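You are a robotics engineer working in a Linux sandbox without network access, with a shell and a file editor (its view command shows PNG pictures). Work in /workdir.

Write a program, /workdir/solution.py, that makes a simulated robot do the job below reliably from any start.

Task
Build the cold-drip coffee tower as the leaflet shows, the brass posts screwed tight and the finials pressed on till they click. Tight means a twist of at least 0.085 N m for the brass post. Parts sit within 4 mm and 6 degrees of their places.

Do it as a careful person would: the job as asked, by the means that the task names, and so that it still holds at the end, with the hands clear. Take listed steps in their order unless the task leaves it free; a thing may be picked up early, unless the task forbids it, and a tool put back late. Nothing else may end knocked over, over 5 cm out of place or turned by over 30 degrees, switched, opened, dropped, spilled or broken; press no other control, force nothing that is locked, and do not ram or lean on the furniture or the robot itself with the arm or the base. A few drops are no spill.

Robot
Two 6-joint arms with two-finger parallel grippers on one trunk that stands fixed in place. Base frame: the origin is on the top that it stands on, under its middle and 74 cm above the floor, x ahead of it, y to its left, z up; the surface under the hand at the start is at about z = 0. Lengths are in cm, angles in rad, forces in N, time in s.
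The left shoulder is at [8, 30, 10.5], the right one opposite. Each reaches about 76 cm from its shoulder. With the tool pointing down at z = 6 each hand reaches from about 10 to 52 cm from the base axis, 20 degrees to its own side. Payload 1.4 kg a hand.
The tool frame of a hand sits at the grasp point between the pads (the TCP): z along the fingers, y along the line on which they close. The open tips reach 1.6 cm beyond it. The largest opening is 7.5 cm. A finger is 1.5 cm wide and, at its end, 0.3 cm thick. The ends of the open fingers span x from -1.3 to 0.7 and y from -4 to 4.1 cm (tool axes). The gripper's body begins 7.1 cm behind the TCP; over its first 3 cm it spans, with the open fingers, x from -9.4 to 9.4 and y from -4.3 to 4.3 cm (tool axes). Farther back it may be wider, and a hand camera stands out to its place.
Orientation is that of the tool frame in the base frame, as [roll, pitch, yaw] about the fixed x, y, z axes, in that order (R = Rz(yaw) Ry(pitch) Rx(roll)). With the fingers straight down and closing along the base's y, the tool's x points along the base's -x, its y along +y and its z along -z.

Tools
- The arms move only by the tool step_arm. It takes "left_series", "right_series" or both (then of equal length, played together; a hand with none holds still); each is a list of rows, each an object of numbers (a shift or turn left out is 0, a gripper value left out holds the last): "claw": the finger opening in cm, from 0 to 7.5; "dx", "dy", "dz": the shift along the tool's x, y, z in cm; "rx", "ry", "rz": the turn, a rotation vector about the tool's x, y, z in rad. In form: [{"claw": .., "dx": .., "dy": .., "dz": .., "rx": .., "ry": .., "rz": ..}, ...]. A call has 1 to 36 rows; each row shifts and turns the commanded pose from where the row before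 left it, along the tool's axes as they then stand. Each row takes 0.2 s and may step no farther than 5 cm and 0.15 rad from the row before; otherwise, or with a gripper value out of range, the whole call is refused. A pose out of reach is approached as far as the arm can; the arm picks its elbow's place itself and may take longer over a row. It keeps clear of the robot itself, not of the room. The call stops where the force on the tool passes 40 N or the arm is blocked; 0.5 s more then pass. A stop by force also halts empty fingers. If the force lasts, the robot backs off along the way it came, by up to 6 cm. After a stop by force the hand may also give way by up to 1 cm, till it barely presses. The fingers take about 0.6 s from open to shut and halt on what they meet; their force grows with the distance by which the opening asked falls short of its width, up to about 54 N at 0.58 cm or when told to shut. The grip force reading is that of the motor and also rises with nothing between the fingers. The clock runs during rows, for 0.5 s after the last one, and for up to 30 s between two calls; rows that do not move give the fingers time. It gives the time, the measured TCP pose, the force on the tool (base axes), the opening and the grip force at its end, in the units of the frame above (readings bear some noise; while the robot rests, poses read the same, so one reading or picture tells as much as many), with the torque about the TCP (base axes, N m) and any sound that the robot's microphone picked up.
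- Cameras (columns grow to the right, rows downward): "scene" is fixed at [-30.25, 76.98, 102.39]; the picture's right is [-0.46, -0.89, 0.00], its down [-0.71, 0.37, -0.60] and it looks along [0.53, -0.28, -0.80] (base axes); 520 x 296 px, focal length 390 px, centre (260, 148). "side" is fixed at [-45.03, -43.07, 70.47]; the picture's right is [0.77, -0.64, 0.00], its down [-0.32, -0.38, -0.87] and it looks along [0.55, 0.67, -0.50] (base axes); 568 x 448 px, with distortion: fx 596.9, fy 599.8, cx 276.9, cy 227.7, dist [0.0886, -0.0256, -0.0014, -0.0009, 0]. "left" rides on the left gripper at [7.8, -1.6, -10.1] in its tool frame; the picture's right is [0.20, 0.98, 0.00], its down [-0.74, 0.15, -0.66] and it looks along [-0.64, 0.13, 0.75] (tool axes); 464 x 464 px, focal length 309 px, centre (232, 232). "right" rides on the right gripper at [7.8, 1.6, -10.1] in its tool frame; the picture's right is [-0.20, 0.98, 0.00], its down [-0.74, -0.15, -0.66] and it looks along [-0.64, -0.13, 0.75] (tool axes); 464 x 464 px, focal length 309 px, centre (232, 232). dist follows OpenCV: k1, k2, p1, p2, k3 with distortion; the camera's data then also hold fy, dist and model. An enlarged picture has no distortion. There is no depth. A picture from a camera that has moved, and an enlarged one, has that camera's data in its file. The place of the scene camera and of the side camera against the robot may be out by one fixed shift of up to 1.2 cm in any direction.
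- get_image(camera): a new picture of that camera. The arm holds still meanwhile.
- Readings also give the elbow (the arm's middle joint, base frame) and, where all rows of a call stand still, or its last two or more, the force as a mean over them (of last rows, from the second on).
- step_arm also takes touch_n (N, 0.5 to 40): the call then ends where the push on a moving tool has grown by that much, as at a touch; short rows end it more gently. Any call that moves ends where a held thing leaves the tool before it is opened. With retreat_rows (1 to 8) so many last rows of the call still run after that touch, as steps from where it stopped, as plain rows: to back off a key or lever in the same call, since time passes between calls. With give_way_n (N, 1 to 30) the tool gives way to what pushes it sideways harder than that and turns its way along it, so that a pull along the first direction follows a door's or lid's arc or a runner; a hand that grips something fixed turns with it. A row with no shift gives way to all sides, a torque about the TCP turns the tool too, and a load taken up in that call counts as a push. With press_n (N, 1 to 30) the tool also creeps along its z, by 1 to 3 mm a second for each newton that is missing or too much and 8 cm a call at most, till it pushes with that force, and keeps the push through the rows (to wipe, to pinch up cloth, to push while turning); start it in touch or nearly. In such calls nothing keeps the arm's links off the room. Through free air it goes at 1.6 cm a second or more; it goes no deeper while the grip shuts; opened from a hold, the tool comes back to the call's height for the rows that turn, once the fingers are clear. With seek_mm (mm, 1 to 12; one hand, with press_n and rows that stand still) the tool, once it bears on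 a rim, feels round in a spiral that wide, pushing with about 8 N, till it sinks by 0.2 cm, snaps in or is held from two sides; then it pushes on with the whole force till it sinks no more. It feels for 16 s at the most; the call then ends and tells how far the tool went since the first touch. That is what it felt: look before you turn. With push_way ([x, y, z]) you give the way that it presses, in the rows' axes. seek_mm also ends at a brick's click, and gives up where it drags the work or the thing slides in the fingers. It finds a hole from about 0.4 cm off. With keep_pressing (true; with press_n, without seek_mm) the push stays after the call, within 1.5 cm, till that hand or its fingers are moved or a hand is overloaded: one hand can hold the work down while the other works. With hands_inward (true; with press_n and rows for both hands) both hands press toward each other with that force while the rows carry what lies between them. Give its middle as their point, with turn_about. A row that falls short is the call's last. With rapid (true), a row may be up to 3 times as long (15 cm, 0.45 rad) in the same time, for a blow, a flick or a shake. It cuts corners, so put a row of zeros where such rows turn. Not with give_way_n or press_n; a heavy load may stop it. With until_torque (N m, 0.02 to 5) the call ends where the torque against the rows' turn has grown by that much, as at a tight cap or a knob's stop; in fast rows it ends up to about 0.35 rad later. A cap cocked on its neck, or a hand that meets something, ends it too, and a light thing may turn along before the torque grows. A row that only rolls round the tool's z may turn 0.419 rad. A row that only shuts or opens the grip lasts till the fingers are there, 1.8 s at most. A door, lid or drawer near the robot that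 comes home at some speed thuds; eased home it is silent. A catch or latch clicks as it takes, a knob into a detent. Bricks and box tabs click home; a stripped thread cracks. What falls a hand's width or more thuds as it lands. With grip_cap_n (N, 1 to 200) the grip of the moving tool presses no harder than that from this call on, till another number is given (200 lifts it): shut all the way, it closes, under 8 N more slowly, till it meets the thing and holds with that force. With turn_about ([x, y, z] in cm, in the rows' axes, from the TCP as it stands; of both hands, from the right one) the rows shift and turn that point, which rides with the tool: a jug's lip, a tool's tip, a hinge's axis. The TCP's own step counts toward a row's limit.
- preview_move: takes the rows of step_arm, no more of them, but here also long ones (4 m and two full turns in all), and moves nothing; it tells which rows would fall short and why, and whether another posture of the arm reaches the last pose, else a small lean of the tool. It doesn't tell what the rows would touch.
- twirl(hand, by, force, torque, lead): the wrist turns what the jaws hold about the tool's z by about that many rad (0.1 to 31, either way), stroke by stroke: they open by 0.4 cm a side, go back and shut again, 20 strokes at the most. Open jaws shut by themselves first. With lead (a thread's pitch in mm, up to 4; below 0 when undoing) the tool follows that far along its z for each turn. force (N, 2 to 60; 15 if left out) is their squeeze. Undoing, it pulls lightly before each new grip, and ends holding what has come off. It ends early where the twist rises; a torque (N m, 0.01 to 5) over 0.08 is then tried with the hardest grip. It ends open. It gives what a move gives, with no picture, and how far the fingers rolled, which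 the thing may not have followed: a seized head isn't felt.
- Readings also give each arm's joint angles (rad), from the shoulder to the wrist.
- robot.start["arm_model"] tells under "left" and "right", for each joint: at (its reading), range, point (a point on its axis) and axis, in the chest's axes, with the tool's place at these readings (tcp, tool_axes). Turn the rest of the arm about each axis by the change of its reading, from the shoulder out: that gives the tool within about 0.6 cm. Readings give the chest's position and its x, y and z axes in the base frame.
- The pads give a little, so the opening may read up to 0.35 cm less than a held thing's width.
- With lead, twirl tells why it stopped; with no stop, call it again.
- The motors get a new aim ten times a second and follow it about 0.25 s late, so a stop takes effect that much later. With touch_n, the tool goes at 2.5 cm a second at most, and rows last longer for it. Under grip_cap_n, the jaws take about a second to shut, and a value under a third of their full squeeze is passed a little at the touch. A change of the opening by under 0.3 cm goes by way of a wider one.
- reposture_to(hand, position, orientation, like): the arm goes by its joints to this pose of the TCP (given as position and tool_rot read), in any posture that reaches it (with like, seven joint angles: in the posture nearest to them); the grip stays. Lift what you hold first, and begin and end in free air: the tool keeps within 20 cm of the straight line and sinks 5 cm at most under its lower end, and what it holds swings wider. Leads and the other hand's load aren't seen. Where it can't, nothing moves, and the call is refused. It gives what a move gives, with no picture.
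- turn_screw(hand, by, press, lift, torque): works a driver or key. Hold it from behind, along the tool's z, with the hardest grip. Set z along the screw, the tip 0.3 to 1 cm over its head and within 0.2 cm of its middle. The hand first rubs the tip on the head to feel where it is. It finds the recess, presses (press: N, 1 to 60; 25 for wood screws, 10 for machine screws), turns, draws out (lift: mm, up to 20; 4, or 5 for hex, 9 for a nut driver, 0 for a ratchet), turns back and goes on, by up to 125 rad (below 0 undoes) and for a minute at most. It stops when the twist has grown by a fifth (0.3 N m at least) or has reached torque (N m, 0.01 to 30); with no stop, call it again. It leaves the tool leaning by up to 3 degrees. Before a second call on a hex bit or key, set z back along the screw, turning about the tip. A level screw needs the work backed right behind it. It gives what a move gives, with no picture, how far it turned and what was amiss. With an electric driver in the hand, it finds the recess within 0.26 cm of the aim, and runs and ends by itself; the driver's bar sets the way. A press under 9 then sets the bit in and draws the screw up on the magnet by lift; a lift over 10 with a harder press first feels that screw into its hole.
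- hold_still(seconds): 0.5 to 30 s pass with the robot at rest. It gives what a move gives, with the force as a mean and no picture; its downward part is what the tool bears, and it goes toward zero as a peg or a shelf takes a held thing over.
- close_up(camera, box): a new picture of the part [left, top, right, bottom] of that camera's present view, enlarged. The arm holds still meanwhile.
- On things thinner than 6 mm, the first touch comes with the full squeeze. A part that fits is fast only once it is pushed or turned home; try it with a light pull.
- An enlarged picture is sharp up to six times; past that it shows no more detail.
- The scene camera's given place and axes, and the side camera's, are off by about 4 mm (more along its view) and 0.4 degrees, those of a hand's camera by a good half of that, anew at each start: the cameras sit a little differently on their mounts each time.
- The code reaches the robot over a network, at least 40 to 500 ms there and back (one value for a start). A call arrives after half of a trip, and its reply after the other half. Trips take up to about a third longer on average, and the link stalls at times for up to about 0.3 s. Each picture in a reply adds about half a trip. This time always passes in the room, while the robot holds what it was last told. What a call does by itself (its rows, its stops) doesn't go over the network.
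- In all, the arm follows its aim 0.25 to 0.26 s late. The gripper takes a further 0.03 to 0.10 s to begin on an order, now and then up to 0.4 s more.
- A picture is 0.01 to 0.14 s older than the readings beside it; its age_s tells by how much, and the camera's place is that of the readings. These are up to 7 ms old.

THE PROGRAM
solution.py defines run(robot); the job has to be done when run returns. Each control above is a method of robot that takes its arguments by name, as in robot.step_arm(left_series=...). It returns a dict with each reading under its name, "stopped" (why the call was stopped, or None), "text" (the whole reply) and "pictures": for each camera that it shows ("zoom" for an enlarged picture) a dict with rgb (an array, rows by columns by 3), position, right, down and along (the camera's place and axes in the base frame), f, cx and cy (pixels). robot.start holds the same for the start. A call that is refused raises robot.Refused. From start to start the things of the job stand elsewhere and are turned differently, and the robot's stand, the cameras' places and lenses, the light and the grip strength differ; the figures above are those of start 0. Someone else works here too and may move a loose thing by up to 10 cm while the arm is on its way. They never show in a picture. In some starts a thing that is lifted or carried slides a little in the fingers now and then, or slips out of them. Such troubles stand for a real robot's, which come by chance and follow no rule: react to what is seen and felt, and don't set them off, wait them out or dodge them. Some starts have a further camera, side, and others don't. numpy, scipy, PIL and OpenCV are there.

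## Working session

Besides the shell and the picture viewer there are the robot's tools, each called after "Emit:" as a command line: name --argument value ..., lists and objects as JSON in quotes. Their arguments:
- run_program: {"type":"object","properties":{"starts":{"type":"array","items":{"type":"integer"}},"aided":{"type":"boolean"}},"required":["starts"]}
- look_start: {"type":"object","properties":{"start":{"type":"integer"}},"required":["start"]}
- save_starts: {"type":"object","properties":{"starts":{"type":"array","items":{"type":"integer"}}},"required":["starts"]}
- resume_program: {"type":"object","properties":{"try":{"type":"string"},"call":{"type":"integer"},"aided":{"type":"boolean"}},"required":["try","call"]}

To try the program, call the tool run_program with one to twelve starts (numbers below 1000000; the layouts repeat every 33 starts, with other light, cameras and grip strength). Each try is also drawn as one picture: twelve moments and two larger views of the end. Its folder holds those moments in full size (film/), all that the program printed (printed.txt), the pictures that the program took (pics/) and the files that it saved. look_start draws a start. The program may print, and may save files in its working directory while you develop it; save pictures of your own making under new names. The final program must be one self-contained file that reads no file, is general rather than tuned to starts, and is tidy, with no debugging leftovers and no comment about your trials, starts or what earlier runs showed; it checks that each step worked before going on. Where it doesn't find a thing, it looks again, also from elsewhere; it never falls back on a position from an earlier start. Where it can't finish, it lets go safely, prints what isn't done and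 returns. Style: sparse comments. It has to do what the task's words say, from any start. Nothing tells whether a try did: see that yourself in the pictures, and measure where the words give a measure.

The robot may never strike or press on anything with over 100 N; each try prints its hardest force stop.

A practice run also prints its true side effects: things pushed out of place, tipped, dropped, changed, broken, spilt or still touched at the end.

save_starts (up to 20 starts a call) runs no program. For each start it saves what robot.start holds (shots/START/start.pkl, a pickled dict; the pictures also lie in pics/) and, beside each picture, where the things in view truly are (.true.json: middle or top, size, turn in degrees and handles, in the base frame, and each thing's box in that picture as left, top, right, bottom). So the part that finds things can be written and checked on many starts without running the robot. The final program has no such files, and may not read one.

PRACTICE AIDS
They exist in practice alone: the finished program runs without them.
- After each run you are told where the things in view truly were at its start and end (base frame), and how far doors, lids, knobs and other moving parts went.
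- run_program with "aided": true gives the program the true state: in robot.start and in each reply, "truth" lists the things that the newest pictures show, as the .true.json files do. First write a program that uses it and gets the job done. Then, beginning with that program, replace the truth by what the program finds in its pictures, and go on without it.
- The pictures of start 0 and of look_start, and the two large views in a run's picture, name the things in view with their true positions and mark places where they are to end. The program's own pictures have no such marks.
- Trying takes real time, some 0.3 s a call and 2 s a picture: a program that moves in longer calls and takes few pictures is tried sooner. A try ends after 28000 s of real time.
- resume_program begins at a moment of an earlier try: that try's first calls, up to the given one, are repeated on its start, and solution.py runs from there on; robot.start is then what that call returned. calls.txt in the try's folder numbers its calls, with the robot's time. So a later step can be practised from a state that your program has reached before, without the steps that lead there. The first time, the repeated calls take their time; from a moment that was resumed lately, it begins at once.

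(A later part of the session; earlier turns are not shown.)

View /workdir/my/a.png

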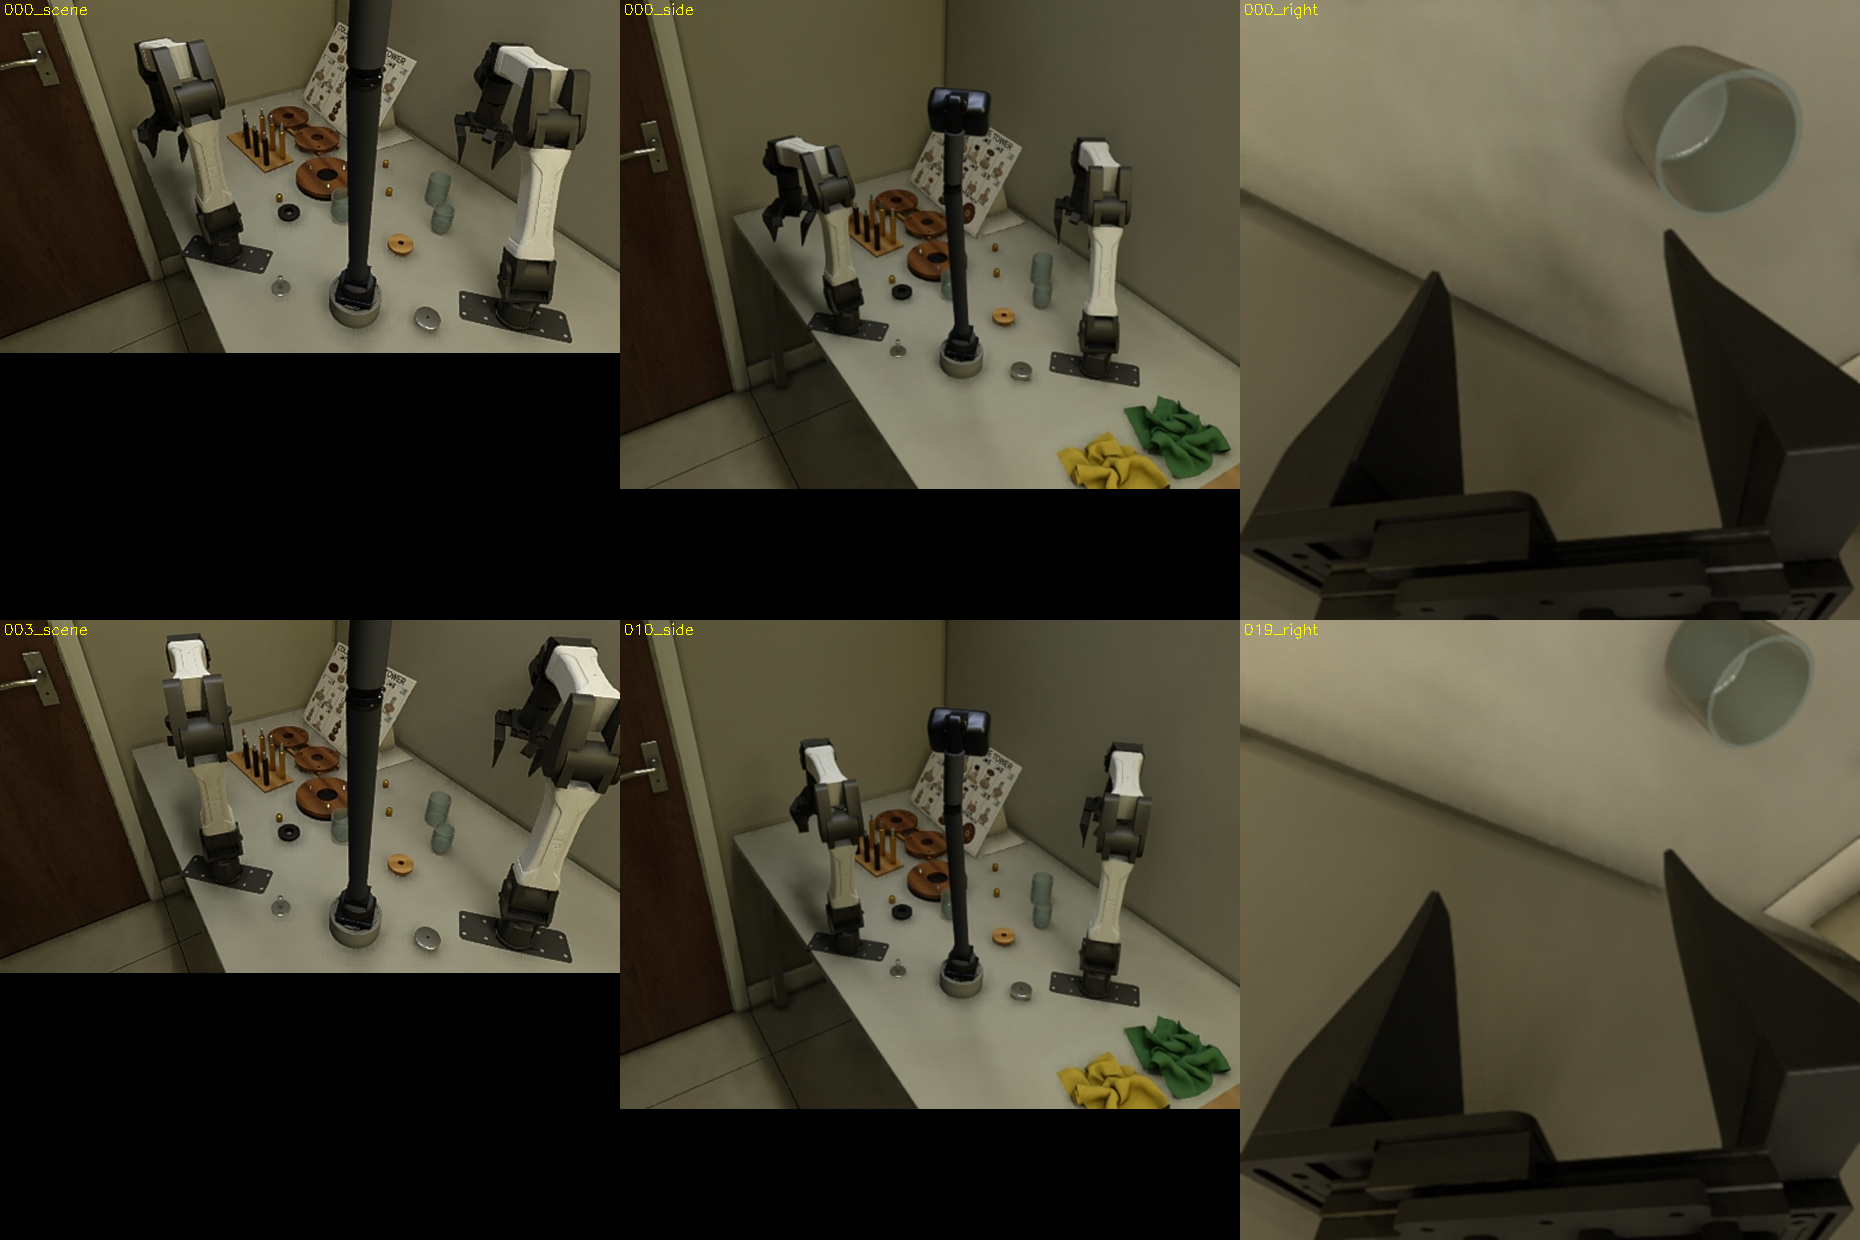

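```bash
cd /workdir; ls; ls dev src my runs data 2>/dev/null | head -150; cat src/a_geom.py
```

```text
data
dev
my
pics
runs
shots
solution.py
src
start0
data:

dev:
ba.py
ba1.py
ba2.py
base.py
exp1.py
exp2.py
exp3.py
geo.json
geo.py
lib1.py
mock0.py
off.py
tour1.py
tour2.py
tour3.py
tour4.py
tour5.py
tour6.py

my:
a.png
b.png
fr.py
fr2.py
kin.py
lay.py
layouts.json
leaf.png
m.py
mont.py
mont0.png
mont1.png
mont2.png
mont3.png
res.pkl
s1.png
s2.png
s6.png
s7.png
t1.py
t2.py
t3.py

runs:
003_start1
004_start0
005_start0
006_start0
007_start0
007_start14
007_start26
008_start0
009_start0
009_start1
009_start11
009_start12
009_start2
009_start3
009_start4
009_start5
009_start6
009_start7
009_start8
009_start9
010_start0
011_start0
012_start0
013_start1
013_start12
013_start2
013_start6
013_start7
013_start9
014_start1
014_start13
014_start15
014_start19
014_start21
014_start23
014_start27
014_start3
014_start30
014_start4
014_start6
014_start7

src:
a_geom.py
b_est.py
"""Builds the cold-drip coffee tower.

Every part is a known solid of revolution. One Kalman filter holds the poses of the parts, the cameras and the
errors of both arms, and is corrected by matching the parts' outlines to edges in the pictures. Each part is
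looked at, gripped, lined up by sight over its seat, set down by feel and checked. Lengths are in cm.
"""
import itertools

import cv2
import numpy as np
from numpy.linalg import norm
from scipy.linalg import block_diag
from scipy.optimize import linear_sum_assignment
from scipy.spatial import ConvexHull
from scipy.spatial.transform import Rotation

DEG = np.pi / 180
UP = np.array([0.0, 0.0, 1.0])


# ---------------------------------------------------------------- rigid motions

def rot(vector):
    return cv2.Rodrigues(np.array(vector, float))[0]


def rotvec(R):
    return Rotation.from_matrix(R).as_rotvec()


def rx(a):
    c, s = np.cos(a), np.sin(a)
    return np.array([[1, 0, 0], [0, c, -s], [0, s, c]])


def ry(a):
    c, s = np.cos(a), np.sin(a)
    return np.array([[c, 0, s], [0, 1, 0], [-s, 0, c]])


def rz(a):
    c, s = np.cos(a), np.sin(a)
    return np.array([[c, -s, 0], [s, c, 0], [0, 0, 1]])


def frame(R=np.eye(3), p=(0, 0, 0)):
    M = np.eye(4)
    M[:3, :3], M[:3, 3] = R, p
    return M


def at(p, yaw=0.0):
    return frame(rz(yaw), p)


def inverse(M):
    return frame(M[:3, :3].T, -M[:3, :3].T @ M[:3, 3])


def apply(M, X):
    return np.asarray(X, float) @ M[:3, :3].T + M[:3, 3]


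def raised(M, height):
    return frame(M[:3, :3], M[:3, 3] + UP * height)


def about(point, vector):
    R = rot(vector)
    return frame(R, point - R @ point)


def between(A, B, u):
    return frame(A[:3, :3] @ rot(u * rotvec(A[:3, :3].T @ B[:3, :3])), A[:3, 3] + u * (B[:3, 3] - A[:3, 3]))


def skew(p):
    return np.array([[0, -p[2], p[1]], [p[2], 0, -p[0]], [-p[1], p[0], 0]])


def adjoint(M):
    """Carries a small motion (shift, turn) from the frame M to the frame that M is given in."""
    A = np.zeros((6, 6))
    A[:3, :3] = A[3:, 3:] = M[:3, :3]
    A[:3, 3:] = skew(M[:3, 3]) @ M[:3, :3]
    return A


def wrap(angle, period=2 * np.pi):
    return (angle + period / 2) % period - period / 2


def yaw_of(M):
    return np.arctan2(M[1, 0], M[0, 0])


def tilt_of(M):
    return np.arccos(np.clip(M[2, 2], -1, 1))


def unit(v):
    return v / (norm(v, axis=-1, keepdims=True) + 1e-12)


def circle(radius, count):
    a = np.arange(count) * 2 * np.pi / count
    return radius * np.c_[np.cos(a), np.sin(a)]


# ---------------------------------------------------------------- the arms

SIDES = {'left': 1, 'right': -1}
WRIST_TO_TOOL = np.array([[0, 0, 1.0], [0, 1, 0], [-1, 0, 0]])
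TCP_OFFSET = np.array([4.4, 0, 16.63])
UPPER_ARM, FOREARM, WRIST = 26.4, np.array([24.5, 0, 6.0]), 7.4
LIMITS = np.array([[-2.58, 2.58], [-1.535, 2.059], [-1.535, 1.483], [-1.535, 1.535], [-1.535, 1.535], [-2.059, 2.059]])
OPEN = 7.5


def foot_of(side):
    return np.array([6, 30.0 * SIDES[side], 10.5])


def links(side, q):
    """The frames of the six joints and of the tool."""
    turns = (rz(q[0]), ry(q[1]), ry(q[2]), ry(q[3]), rz(q[4]), rx(q[5]), WRIST_TO_TOOL)
    shifts = (foot_of(side), (2, 0, 0), (0, 0, UPPER_ARM), FOREARM, (WRIST, 0, 0), (0, 0, 0), WRIST_TO_TOOL @ TCP_OFFSET)
    return list(itertools.accumulate(map(frame, turns, shifts), np.matmul))


def joint_twists(frames):
    axes = np.array([M[:3, k] for M, k in zip(frames, (2, 1, 1, 1, 2, 0))])
    return np.c_[np.cross([M[:3, 3] for M in frames[:6]], axes), axes].T


def joints_for(side, M):
    """The joint angles that put the tool at M, or None."""
    w = M[:3, 3] - M[:3, :3] @ TCP_OFFSET - foot_of(side)
    swing = np.arctan2(w[1], w[0])
    N = rz(-swing) @ M[:3, :3] @ WRIST_TO_TOOL.T
    pitch = np.arctan2(-N[2, 0], N[0, 0])
    u, v = np.hypot(w[0], w[1]) - 2 - WRIST * np.cos(pitch), w[2] + WRIST * np.sin(pitch)
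    d = np.hypot(u, v)
    c = (UPPER_ARM ** 2 + d * d - FOREARM @ FOREARM) / (2 * UPPER_ARM * d)
    if abs(c) > 1:
        return None
    shoulder = np.arctan2(u, v) - np.arccos(c)
    fore = np.arctan2(UPPER_ARM * np.cos(shoulder) - v, u - UPPER_ARM * np.sin(shoulder)) + np.arctan2(FOREARM[2], FOREARM[0])
    return np.array([swing, shoulder, fore - shoulder, pitch - fore, np.arcsin(np.clip(N[1, 0], -1, 1)),
                     np.arctan2(-N[1, 2], N[1, 1])])


def slack(q):
    return -1.0 if q is None else min((q - LIMITS[:, 0]).min(), (LIMITS[:, 1] - q).min())


def hand_pose(p, heading, lean):
    """The tool at p with its closing line level and its fingers leaning towards heading."""
    return frame(rz(heading) @ ry(np.pi / 2 - lean) @ WRIST_TO_TOOL, p)


def bearing(side, p):
    return np.arctan2(*(np.asarray(p)[:2] - foot_of(side)[:2])[::-1])


class Block:
    """A convex piece of the robot or the room."""

    def __init__(self, corners):
        self.corners = np.array(corners, float)
        self.planes = np.unique(np.round(ConvexHull(self.corners).equations, 5), axis=0)

    def distance(self, X):
        return (X @ self.planes[:, :3].T + self.planes[:, 3]).max(1)

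    def hides(self, X, eye, margin):
        a = X @ self.planes[:, :3].T + self.planes[:, 3] - margin
        b = self.planes[:, :3] @ eye + self.planes[:, 3] - margin
        if b.max() < 1:
            return np.zeros(len(X), bool)
        with np.errstate(all='ignore'):
            t = a / (a - b)
        enter, leave = np.where(a > 0, t, 0).max(1), np.where(b > 0, t, 1).min(1)
        return (enter < leave) & ~((a > 0) & (b > 0)).any(1)


def box(x, y, z):
    return list(itertools.product(x, y, z))


def rod(a, b, radius):
    a, b = np.array(a, float), np.array(b, float)
    across = np.linalg.svd((b - a)[None])[2][1:]
    return [p + r for p in (a, b) for r in circle(radius * 1.05, 8) @ across]


def finger(sign):
    tip, waist, root = box((-0.6, 0.7), (0, 0.3), [1.6]), box((-3.2, 0.7), (0, 0.8), [-1.1]), box((-8.6, 0.7), (0.1, 2.7), [-6.3])
    return [Block(np.array(piece) * [1, sign, 1]) for piece in (tip + waist, waist + root)]


FINGERS = {1: finger(1), -1: finger(-1)}
PALM = [Block(box((-9.4, 1.0), (-4.8, 4.8), (-9.0, -6.3))), Block(rod((-4.4, 0, -9), (-4.4, 0, -20), 3.4))]
HAND_CAMERA = {side: [Block(box((7.3, 10.2), (-1.6 * s - 1.4, -1.6 * s + 1.4), (-12.7, -9.7))),
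                      Block(rod((0, 0, -9), (8.7, -1.6 * s, -11.6), 0.9))] for side, s in SIDES.items()}
LINK_BLOCKS = [Block(rod((0, 0, -10.4), (1, 0, 3.6), 4.8)), Block(box((-3.6, 3.6), (-4.2, 4.2), (0, 30))),
               Block(box((-3.5, 8), (-4.2, 4.2), (-3.6, 8.5)) + box([27.5], (-3.6, 3.6), (2.8, 9.4))),
               Block(box((-2, 11), (-4.2, 4.2), (-3.4, 3.6)) + box((3.5, 11), (-3.2, 3.2), [10]))]


def arm_blocks(side, frames, width):
    """The pieces of an arm, each with its frame."""
    tool = frames[6]
    pieces = [(block, tool @ at((0, sign * width / 2, 0))) for sign in (1, -1) for block in FINGERS[sign]]
    return pieces + [(block, tool) for block in PALM + HAND_CAMERA[side]] + list(zip(LINK_BLOCKS, frames))


MAST = [Block(rod((0, 0, 0), (0, 0, 9), 5.4)), Block(rod((1, 0, 8), (-16, 0, 55), 2.6)), Block(box((-19, -6), (-6, 6), (54, 68)))]


# ---------------------------------------------------------------- the parts

def solid(z0, z1, r0, r1=None, bore=0.0, edges='bts', xy=(0, 0)):
    """A frustum. Its edges that show: b bottom, t top, s sides, i top of the bore, j bottom of the bore."""
    return (*xy, z0, z1, r0, r0 if r1 is None else r1, bore, edges)


def post(shoulder):
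    return [solid(0, shoulder, 0.85), solid(shoulder, shoulder + 1.77, 0.4, edges='bs'),
            solid(shoulder + 1.77, shoulder + 2.2, 0.4, 0.23, edges='ts')]


def cap(radius, bore):
    return [solid(0, 0.7, radius - 0.4, bore=bore, edges='bs'), solid(0.7, 1.7, radius, bore=bore, edges='btsi')]


def footed_glass(radius, foot, height):
    return [solid(0, foot, 1.72, edges='bs'), solid(foot, height, radius, bore=radius - 0.25, edges='btsi')]


BOLTS = circle(5.5, 3)
SHAPES = {
    'base': [solid(0, 1.25, 8.6, edges='b'), solid(1.25, 2.4, 8.6, bore=2.92, edges='btsij')]
    + [solid(2.4, 3.55, 0.29, edges='s', xy=xy) for xy in BOLTS],
    'deck': [solid(0, 1.0, 7.0, bore=2.0, edges='btsij')] + [solid(1.0, 1.0, 0.47, edges='t', xy=xy) for xy in BOLTS],
    'brass': post(9.6),
    'black': post(8.8),
    'valve': [solid(0, 1.7, 0.3, edges='s'), solid(1.7, 2.15, 0.9, edges='bt'), solid(2.15, 7.5, 0.26, edges='s'),
              solid(7.5, 9.0, 0.49, edges='bs'), solid(9.0, 9.4, 0.49, 0.3, edges='ts')],
    'finial': [solid(0, 1.55, 0.9, edges='bs'), solid(1.55, 2.2, 0.9, 0.51, edges='ts')],
    'beaker': [solid(0, 7.4, 2.8, bore=2.55, edges='btsi')],
    'narrow': footed_glass(2.4, 1.55, 6.6),
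    'wide': footed_glass(2.9, 1.75, 7.2),
    'collar': cap(2.8, 1.2),
    'spreader': cap(2.4, 0.28),
    'lid': cap(2.9, 0.71),
    'filter': [solid(0, 0.3, 2.0, edges='bt'), solid(0.3, 2.6, 0.32, edges='s'), solid(2.6, 3.7, 0.54)],
}
GLASSES = ('beaker', 'narrow', 'wide')
HEIGHT = {kind: max(s[3] for s in shape) for kind, shape in SHAPES.items()}
RADIUS = {kind: max(s[4] for s in shape) for kind, shape in SHAPES.items()}


def outline(kind, eye, focal, gap):
    """Points on the edges that a part shows to the eye (in its own frame), and the edges' directions there."""
    points, ways = [], []
    for x, y, z0, z1, r0, r1, bore, edges in SHAPES[kind]:
        d = eye - [x, y, (z0 + z1) / 2]
        per_cm, level = focal / norm(d) / gap, np.hypot(d[0], d[1])
        for edge in edges:
            if edge == 's':
                cosine = ((r0 + r1) / 2 + (r1 - r0) / (z1 - z0) * d[2]) / level
                if abs(cosine) > 0.95:
                    continue
                count = int(np.clip((z1 - z0) * per_cm * level / norm(d), 1, 40))
                u = (np.arange(count)[:, None] + 0.5) / count * 0.9 + 0.05
                for a in np.arctan2(d[1], d[0]) + np.array([-1, 1]) * np.arccos(cosine):
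                    low = np.array([x + r0 * np.cos(a), y + r0 * np.sin(a), z0])
                    way = np.array([x + r1 * np.cos(a), y + r1 * np.sin(a), z1]) - low
                    points.append(low + u * way)
                    ways.append(np.tile(unit(way), (count, 1)))
            else:
                r, z = {'b': (r0, z0), 't': (r1, z1), 'i': (bore, z1), 'j': (bore, z0)}[edge]
                ring = circle(1, int(np.clip(6.3 * r * per_cm, 6, 140)))
                points.append(np.c_[[x, y] + r * ring, np.full(len(ring), z)])
                ways.append(np.c_[-ring[:, 1], ring[:, 0], np.zeros(len(ring))])
    return np.vstack(points), np.vstack(ways)


def hidden_by(kind, X, eye, margin=0.03):
    """Which points the part hides from the eye (all in its own frame)."""
    hidden, D = np.zeros(len(X), bool), eye - X
    for x, y, z0, z1, r0, r1, bore, _ in SHAPES[kind]:
        if z1 == z0:
            continue
        P, r = X[:, :2] - [x, y], min(r0, r1) - margin
        with np.errstate(all='ignore'):
            ta, tb = (z0 + margin - X[:, 2]) / D[:, 2], (z1 - margin - X[:, 2]) / D[:, 2]
            a, b = (D[:, :2] ** 2).sum(1), (P * D[:, :2]).sum(1)
            root = np.sqrt(b * b - a * ((P * P).sum(1) - r * r))
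            enter = np.maximum(np.maximum(np.minimum(ta, tb), (-b - root) / a), 0)
            leave = np.minimum(np.minimum(np.maximum(ta, tb), (-b + root) / a), 1)
            through = enter < leave
            if bore:
                ends = [norm(P + D[:, :2] * t[:, None], axis=1) for t in (enter, leave)]
                through &= np.maximum(*ends) > bore + margin
        hidden |= through
    return hidden
```

```bash
cd /workdir; cat src/b_est.py; cat dev/off.py
```

```text
# ---------------------------------------------------------------- the estimate

class Filter:
    """The mean and covariance of everything that is not known exactly."""

    def __init__(self):
        self.x, self.P = np.zeros(0), np.zeros((0, 0))

    def grow(self, sigma):
        block = slice(len(self.x), len(self.x) + len(sigma))
        self.x, self.P = np.r_[self.x, np.zeros(len(sigma))], block_diag(self.P, np.diag(np.square(sigma)))
        return block

    def measure(self, G, residual, sigma):
        gain = self.P @ G.T @ np.linalg.inv(G @ self.P @ G.T + np.diag(np.square(sigma)))
        self.x, self.P = self.x + gain @ residual, self.P - gain @ G @ self.P

    def fade(self, block, keep, sigma):
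        """Keeps that share of what is known of a block and adds fresh uncertainty."""
        self.x[block] *= keep
        self.P[block] *= np.reshape(keep, (-1, 1))
        self.P[:, block] *= keep
        self.P[block, block] += np.diag(np.square(sigma))


def spread(xy, z, tilt, yaw):
    return np.array([xy, xy, z, tilt * DEG, tilt * DEG, yaw * DEG])


class Node:
    """A rigid thing, with an uncertain pose in its parent's frame."""

    def __init__(self, est, kind, local, sigma, parent=None):
        self.est, self.kind, self.local, self.parent = est, kind, local, parent
        self.block = est.grow(sigma)

    def relative(self):
        x = self.est.x[self.block]
        return self.local @ frame(rot(x[3:]), x[:3])

    def pose(self):
        return self.parent.pose() @ self.relative() if self.parent else self.relative()

    def position(self):
        return self.pose()[:3, 3]

    def jacobian(self):
        J = self.parent.jacobian() if self.parent else np.zeros((6, len(self.est.x)))
        J[:, self.block] += adjoint(self.pose())
        return J

    def loosen(self, sigma):
        self.est.fade(self.block, 1.0, sigma)

    def reset(self, parent, local, sigma):
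        self.parent, self.local = parent, local
        self.est.fade(self.block, 0.0, sigma)

    def attach(self, parent):
        """Changes the parent and keeps the pose, with all that is known of it."""
        M, J = self.pose(), self.jacobian()
        F = np.eye(len(self.est.x))
        F[self.block] = adjoint(inverse(M)) @ (J - parent.jacobian() if parent else J)
        self.est.P = F @ self.est.P @ F.T
        self.est.x[self.block] = 0
        self.parent, self.local = parent, inverse(parent.pose()) @ M if parent else M

    def motion_against(self, other, M):
        """How the state moves this node against the other, as a small motion of the frame M."""
        return adjoint(inverse(M)) @ (self.jacobian() - other.jacobian() if other else self.jacobian())


# ---------------------------------------------------------------- pictures

class Picture:
    def __init__(self, camera, data):
        self.camera, self.rgb = camera, np.asarray(data['rgb'], np.float32)
        self.focal = np.array([data['f'], data.get('fy', data['f'])])
        self.centre, self.size = np.array([data['cx'], data['cy']]), np.array(self.rgb.shape[1::-1])
        self.smooth = cv2.GaussianBlur(self.rgb, (0, 0), 0.7)
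        self.levels = {}

    def project(self, X, C=None):
        """Pixels and depths of points."""
        c = apply(inverse(self.camera.pose() if C is None else C), X)
        return c[..., :2] / np.maximum(c[..., 2:], 0.1) * self.focal + self.centre, c[..., 2]

    def on_plane(self, uv, z):
        C = self.camera.pose()
        rays = np.c_[(uv - self.centre) / self.focal, np.ones(len(uv))] @ C[:3, :3].T
        return C[:3, 3] + rays * ((z - C[2, 3]) / np.minimum(rays[:, 2], -1e-3))[:, None]

    def inside(self, uv, border=3):
        return ((uv > border) & (uv < self.size - border)).all(-1)

    def steps(self, uv, normal, reach):
        """The offsets and strengths of the clearest edges across each point of an outline."""
        s = np.arange(-reach - 1, reach + 1.01, 0.5)
        along, profile = normal[:, ::-1] * [1, -1], 0
        for k in (-1.2, 0, 1.2):
            at_ = ((uv + k * along - 0.5)[:, None] + s[:, None] * normal[:, None]).astype(np.float32)
            profile = profile + cv2.remap(self.smooth, at_, None, cv2.INTER_LINEAR, borderMode=cv2.BORDER_REPLICATE) / 3
        g = norm(profile[:, 2:] - profile[:, :-2], axis=2)
        a, b, c = g[:, :-2], g[:, 1:-1], g[:, 2:]
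        strength = np.where((b >= a) & (b > c), b * b / (b * b + (2 + 0.025 * profile[:, 2:-2].mean(2)) ** 2), 0)
        offset = s[2:-2] + 0.25 * (a - c) / np.minimum(a - 2 * b + c, -1e-6)
        rank = strength * (1 + 0.05 * np.log1p(b))
        best = np.argsort(-rank, axis=1)[:, :4]
        return np.take_along_axis(offset, best, 1), np.take_along_axis(strength, best, 1)

    def edge_maps(self, scale):
        """Edge strength by direction (eight of them), in a copy of the picture shrunk by scale."""
        if scale not in self.levels:
            small = cv2.resize(self.rgb, None, fx=1 / scale, fy=1 / scale, interpolation=cv2.INTER_AREA)
            small = cv2.GaussianBlur(small, (0, 0), 0.9)
            gx, gy = cv2.Sobel(small, -1, 1, 0) / 8, cv2.Sobel(small, -1, 0, 1) / 8
            xx, xy, yy = (gx * gx).sum(2), (gx * gy).sum(2), (gy * gy).sum(2)
            floor = xx + yy + (2 + 0.025 * small.mean(2)) ** 2
            self.levels[scale] = np.array([np.maximum((xx - yy) * np.float32(np.cos(a)) + 2 * xy * np.float32(np.sin(a)), 0) / floor
                                           for a in np.arange(8) * np.pi / 4])
        return self.levels[scale]


def direction_bin(normal):
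    return np.round(np.arctan2(normal[..., 1], normal[..., 0]) * 8 / np.pi).astype(int) % 8


class Outline:
    """The edges of one part that one picture should show."""

    def __init__(self, picture, part, others, blocks, gap=3.5):
        self.picture, self.part = picture, part
        C, self.M = picture.camera.pose(), part.pose()
        eye = C[:3, 3]
        own_eye = apply(inverse(self.M), eye)
        local, way = outline(part.kind, own_eye, picture.focal[0], gap)
        X = apply(self.M, local)
        uv, depth = picture.project(X, C)
        shown = ~hidden_by(part.kind, local, own_eye)
        self.whole = shown.sum()
        keep = np.flatnonzero(shown & picture.inside(uv) & (depth > 2))
        for other, M in others:
            if other is not part and other.kind not in GLASSES and len(keep) and self.may_hide(other, M, eye):
                A = inverse(M)
                keep = keep[~hidden_by(other.kind, apply(A, X[keep]), apply(A, eye))]
        for block, M in blocks:
            if len(keep):
                A = inverse(M)
                keep = keep[~block.hides(apply(A, X[keep]), apply(A, eye), 0.12)]
        X, self.uv, depth = X[keep], uv[keep], depth[keep]
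        along = unit(picture.project(X + 0.01 * way[keep] @ self.M[:3, :3].T, C)[0] - self.uv)
        self.normal = along[:, ::-1] * [-1, 1]
        across = self.normal * picture.focal
        pull = np.c_[across, -((self.uv - picture.centre) * self.normal).sum(1)] / depth[:, None] @ C[:3, :3].T
        self.middle = X.mean(0) if len(X) else self.M[:3, 3]
        self.rows = np.c_[pull, np.cross(X - self.middle, pull)]
        self.G = part.motion_against(picture.camera, at(self.middle))
        self.ray = self.middle - eye
        self.quality = 0.0

    def may_hide(self, other, M, eye):
        mine, theirs = apply(self.M, UP * HEIGHT[self.part.kind] / 2) - eye, apply(M, UP * HEIGHT[other.kind] / 2) - eye
        sizes = [np.hypot(RADIUS[kind], HEIGHT[kind] / 2) for kind in (self.part.kind, other.kind)]
        return norm(unit(mine) - unit(theirs)) < 1.3 * (sizes[0] / norm(mine) + sizes[1] / norm(theirs))

    def model_error(self):
        pixel = norm(self.ray) / self.picture.focal[0]
        size = np.hypot(RADIUS[self.part.kind], HEIGHT[self.part.kind] / 2)
        sideways = np.hypot(0.01, 0.15 * pixel)
        shift = sideways ** 2 * np.eye(3) + np.outer(self.ray, self.ray) * (sideways / size) ** 2
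        return block_diag(shift, np.eye(3) * (sideways / size) ** 2)

    def pixel_jacobian(self):
        C = self.picture.camera.pose()
        c = self.ray @ C[:3, :3]
        return np.c_[np.eye(2), -c[:2] / c[2]] * self.picture.focal[:, None] / c[2] @ C[:3, :3].T @ self.G[:3]

    def best_shift(self, covariance):
        """Where the whole outline fits best, within three sigma of where it is expected."""
        reach = min(3 * np.sqrt(np.linalg.eigvalsh(covariance)[1]) + 2, 200)
        size = self.uv.std(0).min()
        scale = 2 ** int(np.clip(np.log2(max(min(reach / 8, size / 4), 1)), 0, 3))
        n = int(reach / scale) + 1
        maps = np.pad(self.picture.edge_maps(scale), ((0, 0), (n + 1, n + 1), (n + 1, n + 1)))
        score = sum(maps[k, y + 1:y + 2 * n + 2, x + 1:x + 2 * n + 2]
                    for (x, y), k in zip((self.uv / scale).astype(int), direction_bin(self.normal))) / len(self.uv)
        shifts = np.stack(np.meshgrid(*[np.arange(-n, n + 1.0) * scale] * 2), -1)
        distance = (shifts @ np.linalg.inv(covariance + np.eye(2) * scale ** 2) * shifts).sum(-1)
        best = np.unravel_index(np.argmax(score - 0.01 * distance), score.shape)
        return shifts[best], score[best], scale


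def fit_outlines(est, make, prior, reaches):
    """Moves the state till the outlines lie on edges. Returns them, with the covariance that follows."""
    x0, P0 = prior
    for reach in reaches:
        lines = make()
        if not lines:
            return [], P0
        G = np.vstack([line.G for line in lines])
        S = G @ P0 @ G.T + block_diag(*[line.model_error() for line in lines])
        mean, d = G @ (x0 - est.x), np.zeros(len(G))
        steps = [line.picture.steps(line.uv, line.normal, reach) for line in lines]
        for width in np.geomspace(reach / 2, 0.8, 7):
            H, b = [], []
            for line, (offset, strength), move in zip(lines, steps, d.reshape(-1, 6)):
                miss = offset - (line.rows @ move)[:, None]
                weight = strength * np.exp(-0.5 * (miss / width) ** 2)
                line.quality = weight.max(1).mean()
                weight = weight / (weight.sum(1, keepdims=True) + 0.25) / (0.9 * width) ** 2
                H.append(line.rows.T * weight.sum(1) @ line.rows)
                b.append(line.rows.T @ (weight * miss).sum(1))
            H = block_diag(*H)
            K = np.linalg.inv(np.eye(len(G)) + H @ S)
            pull = K @ (np.concatenate(b) + H @ (d - mean))
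            d = mean + S @ pull
        est.x = x0 + P0 @ G.T @ pull
    P = P0 - P0 @ G.T @ K @ H @ G @ P0
    return lines, (P + P.T) / 2


def track(est, pairs, parts, blocks, least=0.3):
    """Corrects the estimate by (picture, part) pairs. Returns the outlines; those under least were not used."""
    def outlines(chosen):
        others = [(part, part.pose()) for part in parts]
        lines = [Outline(picture, part, others, blocks) for picture, part in chosen]
        return [line for line in lines if len(line.uv) >= 8]

    prior = est.x.copy(), est.P.copy()
    for line in sorted(outlines(pairs), key=lambda line: -len(line.uv)):
        for line in outlines([(line.picture, line.part)]):
            G = line.pixel_jacobian()
            covariance = G @ est.P @ G.T
            if np.trace(covariance) > 1.5 ** 2:
                shift, score, scale = line.best_shift(covariance)
                if score > least:
                    est.measure(G, shift, [scale, scale])
    lines, P = fit_outlines(est, lambda: outlines(pairs), prior, (7, 3))
    good = [line for line in lines if line.quality >= least]
    if len(good) < len(lines):
        again, P = fit_outlines(est, lambda: outlines([(line.picture, line.part) for line in good]), prior, (3,))
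        lines = again + [line for line in lines if line not in good]
        if not again:
            est.x = prior[0]
    est.P = P
    return lines
import sys,json,pickle,glob,time
for f in ('a_geom','b_est'): exec(open(f'/workdir/src/{f}.py').read())
np.set_printoptions(precision=3,suppress=True,linewidth=190)
NAMES={'tall glass beaker':'beaker','beaker collar':'collar','narrow coffee glass':'narrow','stemmed steel filter':'filter','steel drip spreader':'spreader','wide water glass':'wide','wooden water lid':'lid','brass drip valve':'valve','round deck':'deck','black post':'black','brass post':'brass','brass finial':'finial'}
def canon(side,q):
    s=SIDES[side];return np.array([-s*q[0],q[1],q[3]-np.pi/2,q[4],s*(q[5]-np.pi/2),-s*q[6]])
def campose(p): return frame(np.array([p['right'],p['down'],p['along']]).T,p['position'])
def loadrun(run):
    L=pickle.load(open(f'/workdir/runs/{run}/log.pkl','rb'));out=[]
    fs=[f for f in sorted(glob.glob(f'/workdir/runs/{run}/pics/*.png')) if not f.split('/')[-1].startswith('000')]
    es=[e for e in L if e['r']['pics']];assert len(fs)==len(es)
    truth={}
    for e,f in zip(es,fs):
        d=dict(list(e['r']['pics'].values())[0]);d['rgb']=cv2.imread(f)[:,:,::-1].copy();d['cam']=e['kw']['camera'];d['tag']=e['tag'];d['file']=f
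        d['q']={s:canon(s,e['last'][s+'_joint angles']) for s in SIDES};d['w']={s:e['last'][s+'_width'] for s in SIDES};out.append(d)
        for t in e['r'].get('truth') or []:
            k=NAMES.get(t['name'],t['name'])
            if not any(k==a[0] and np.hypot(a[1]-t['centre'][0],a[2]-t['centre'][1])<1 for a in truth): truth[(k,*t['centre'][:2])]=t
    return out,truth
def draw(pic,lines,sc=2,blocks=()):
    im=cv2.resize(pic.rgb[:,:,::-1],None,fx=sc,fy=sc,interpolation=cv2.INTER_CUBIC)
    im=np.ascontiguousarray(np.clip(255*(np.clip(im,0,255)/255.)**0.75,0,255).astype(np.uint8))
    for l in lines:
        if l.picture is not pic: continue
        for x,y in l.uv: cv2.circle(im,(int((x*sc-.5)*16),int((y*sc-.5)*16)),10,(0,255,0) if l.quality>.3 else (0,0,255),-1,cv2.LINE_AA,4)
        cv2.putText(im,'%s %.2f'%(l.part.kind[:4],l.quality),tuple(int(v) for v in l.uv.max(0)*sc),0,0.4,(255,255,0),1)
    for b,M in blocks:
        uv,z=pic.project(apply(M,b.corners))
        if z.min()>1: cv2.polylines(im,[cv2.convexHull((uv*sc).astype(np.int32))],True,(255,0,255),1)
    return im
def blocks_of(d): return [p for s in SIDES for p in arm_blocks(s,links(s,d['q'][s]),d['w'][s])]+[(b,np.eye(4)) for b in MAST]
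```

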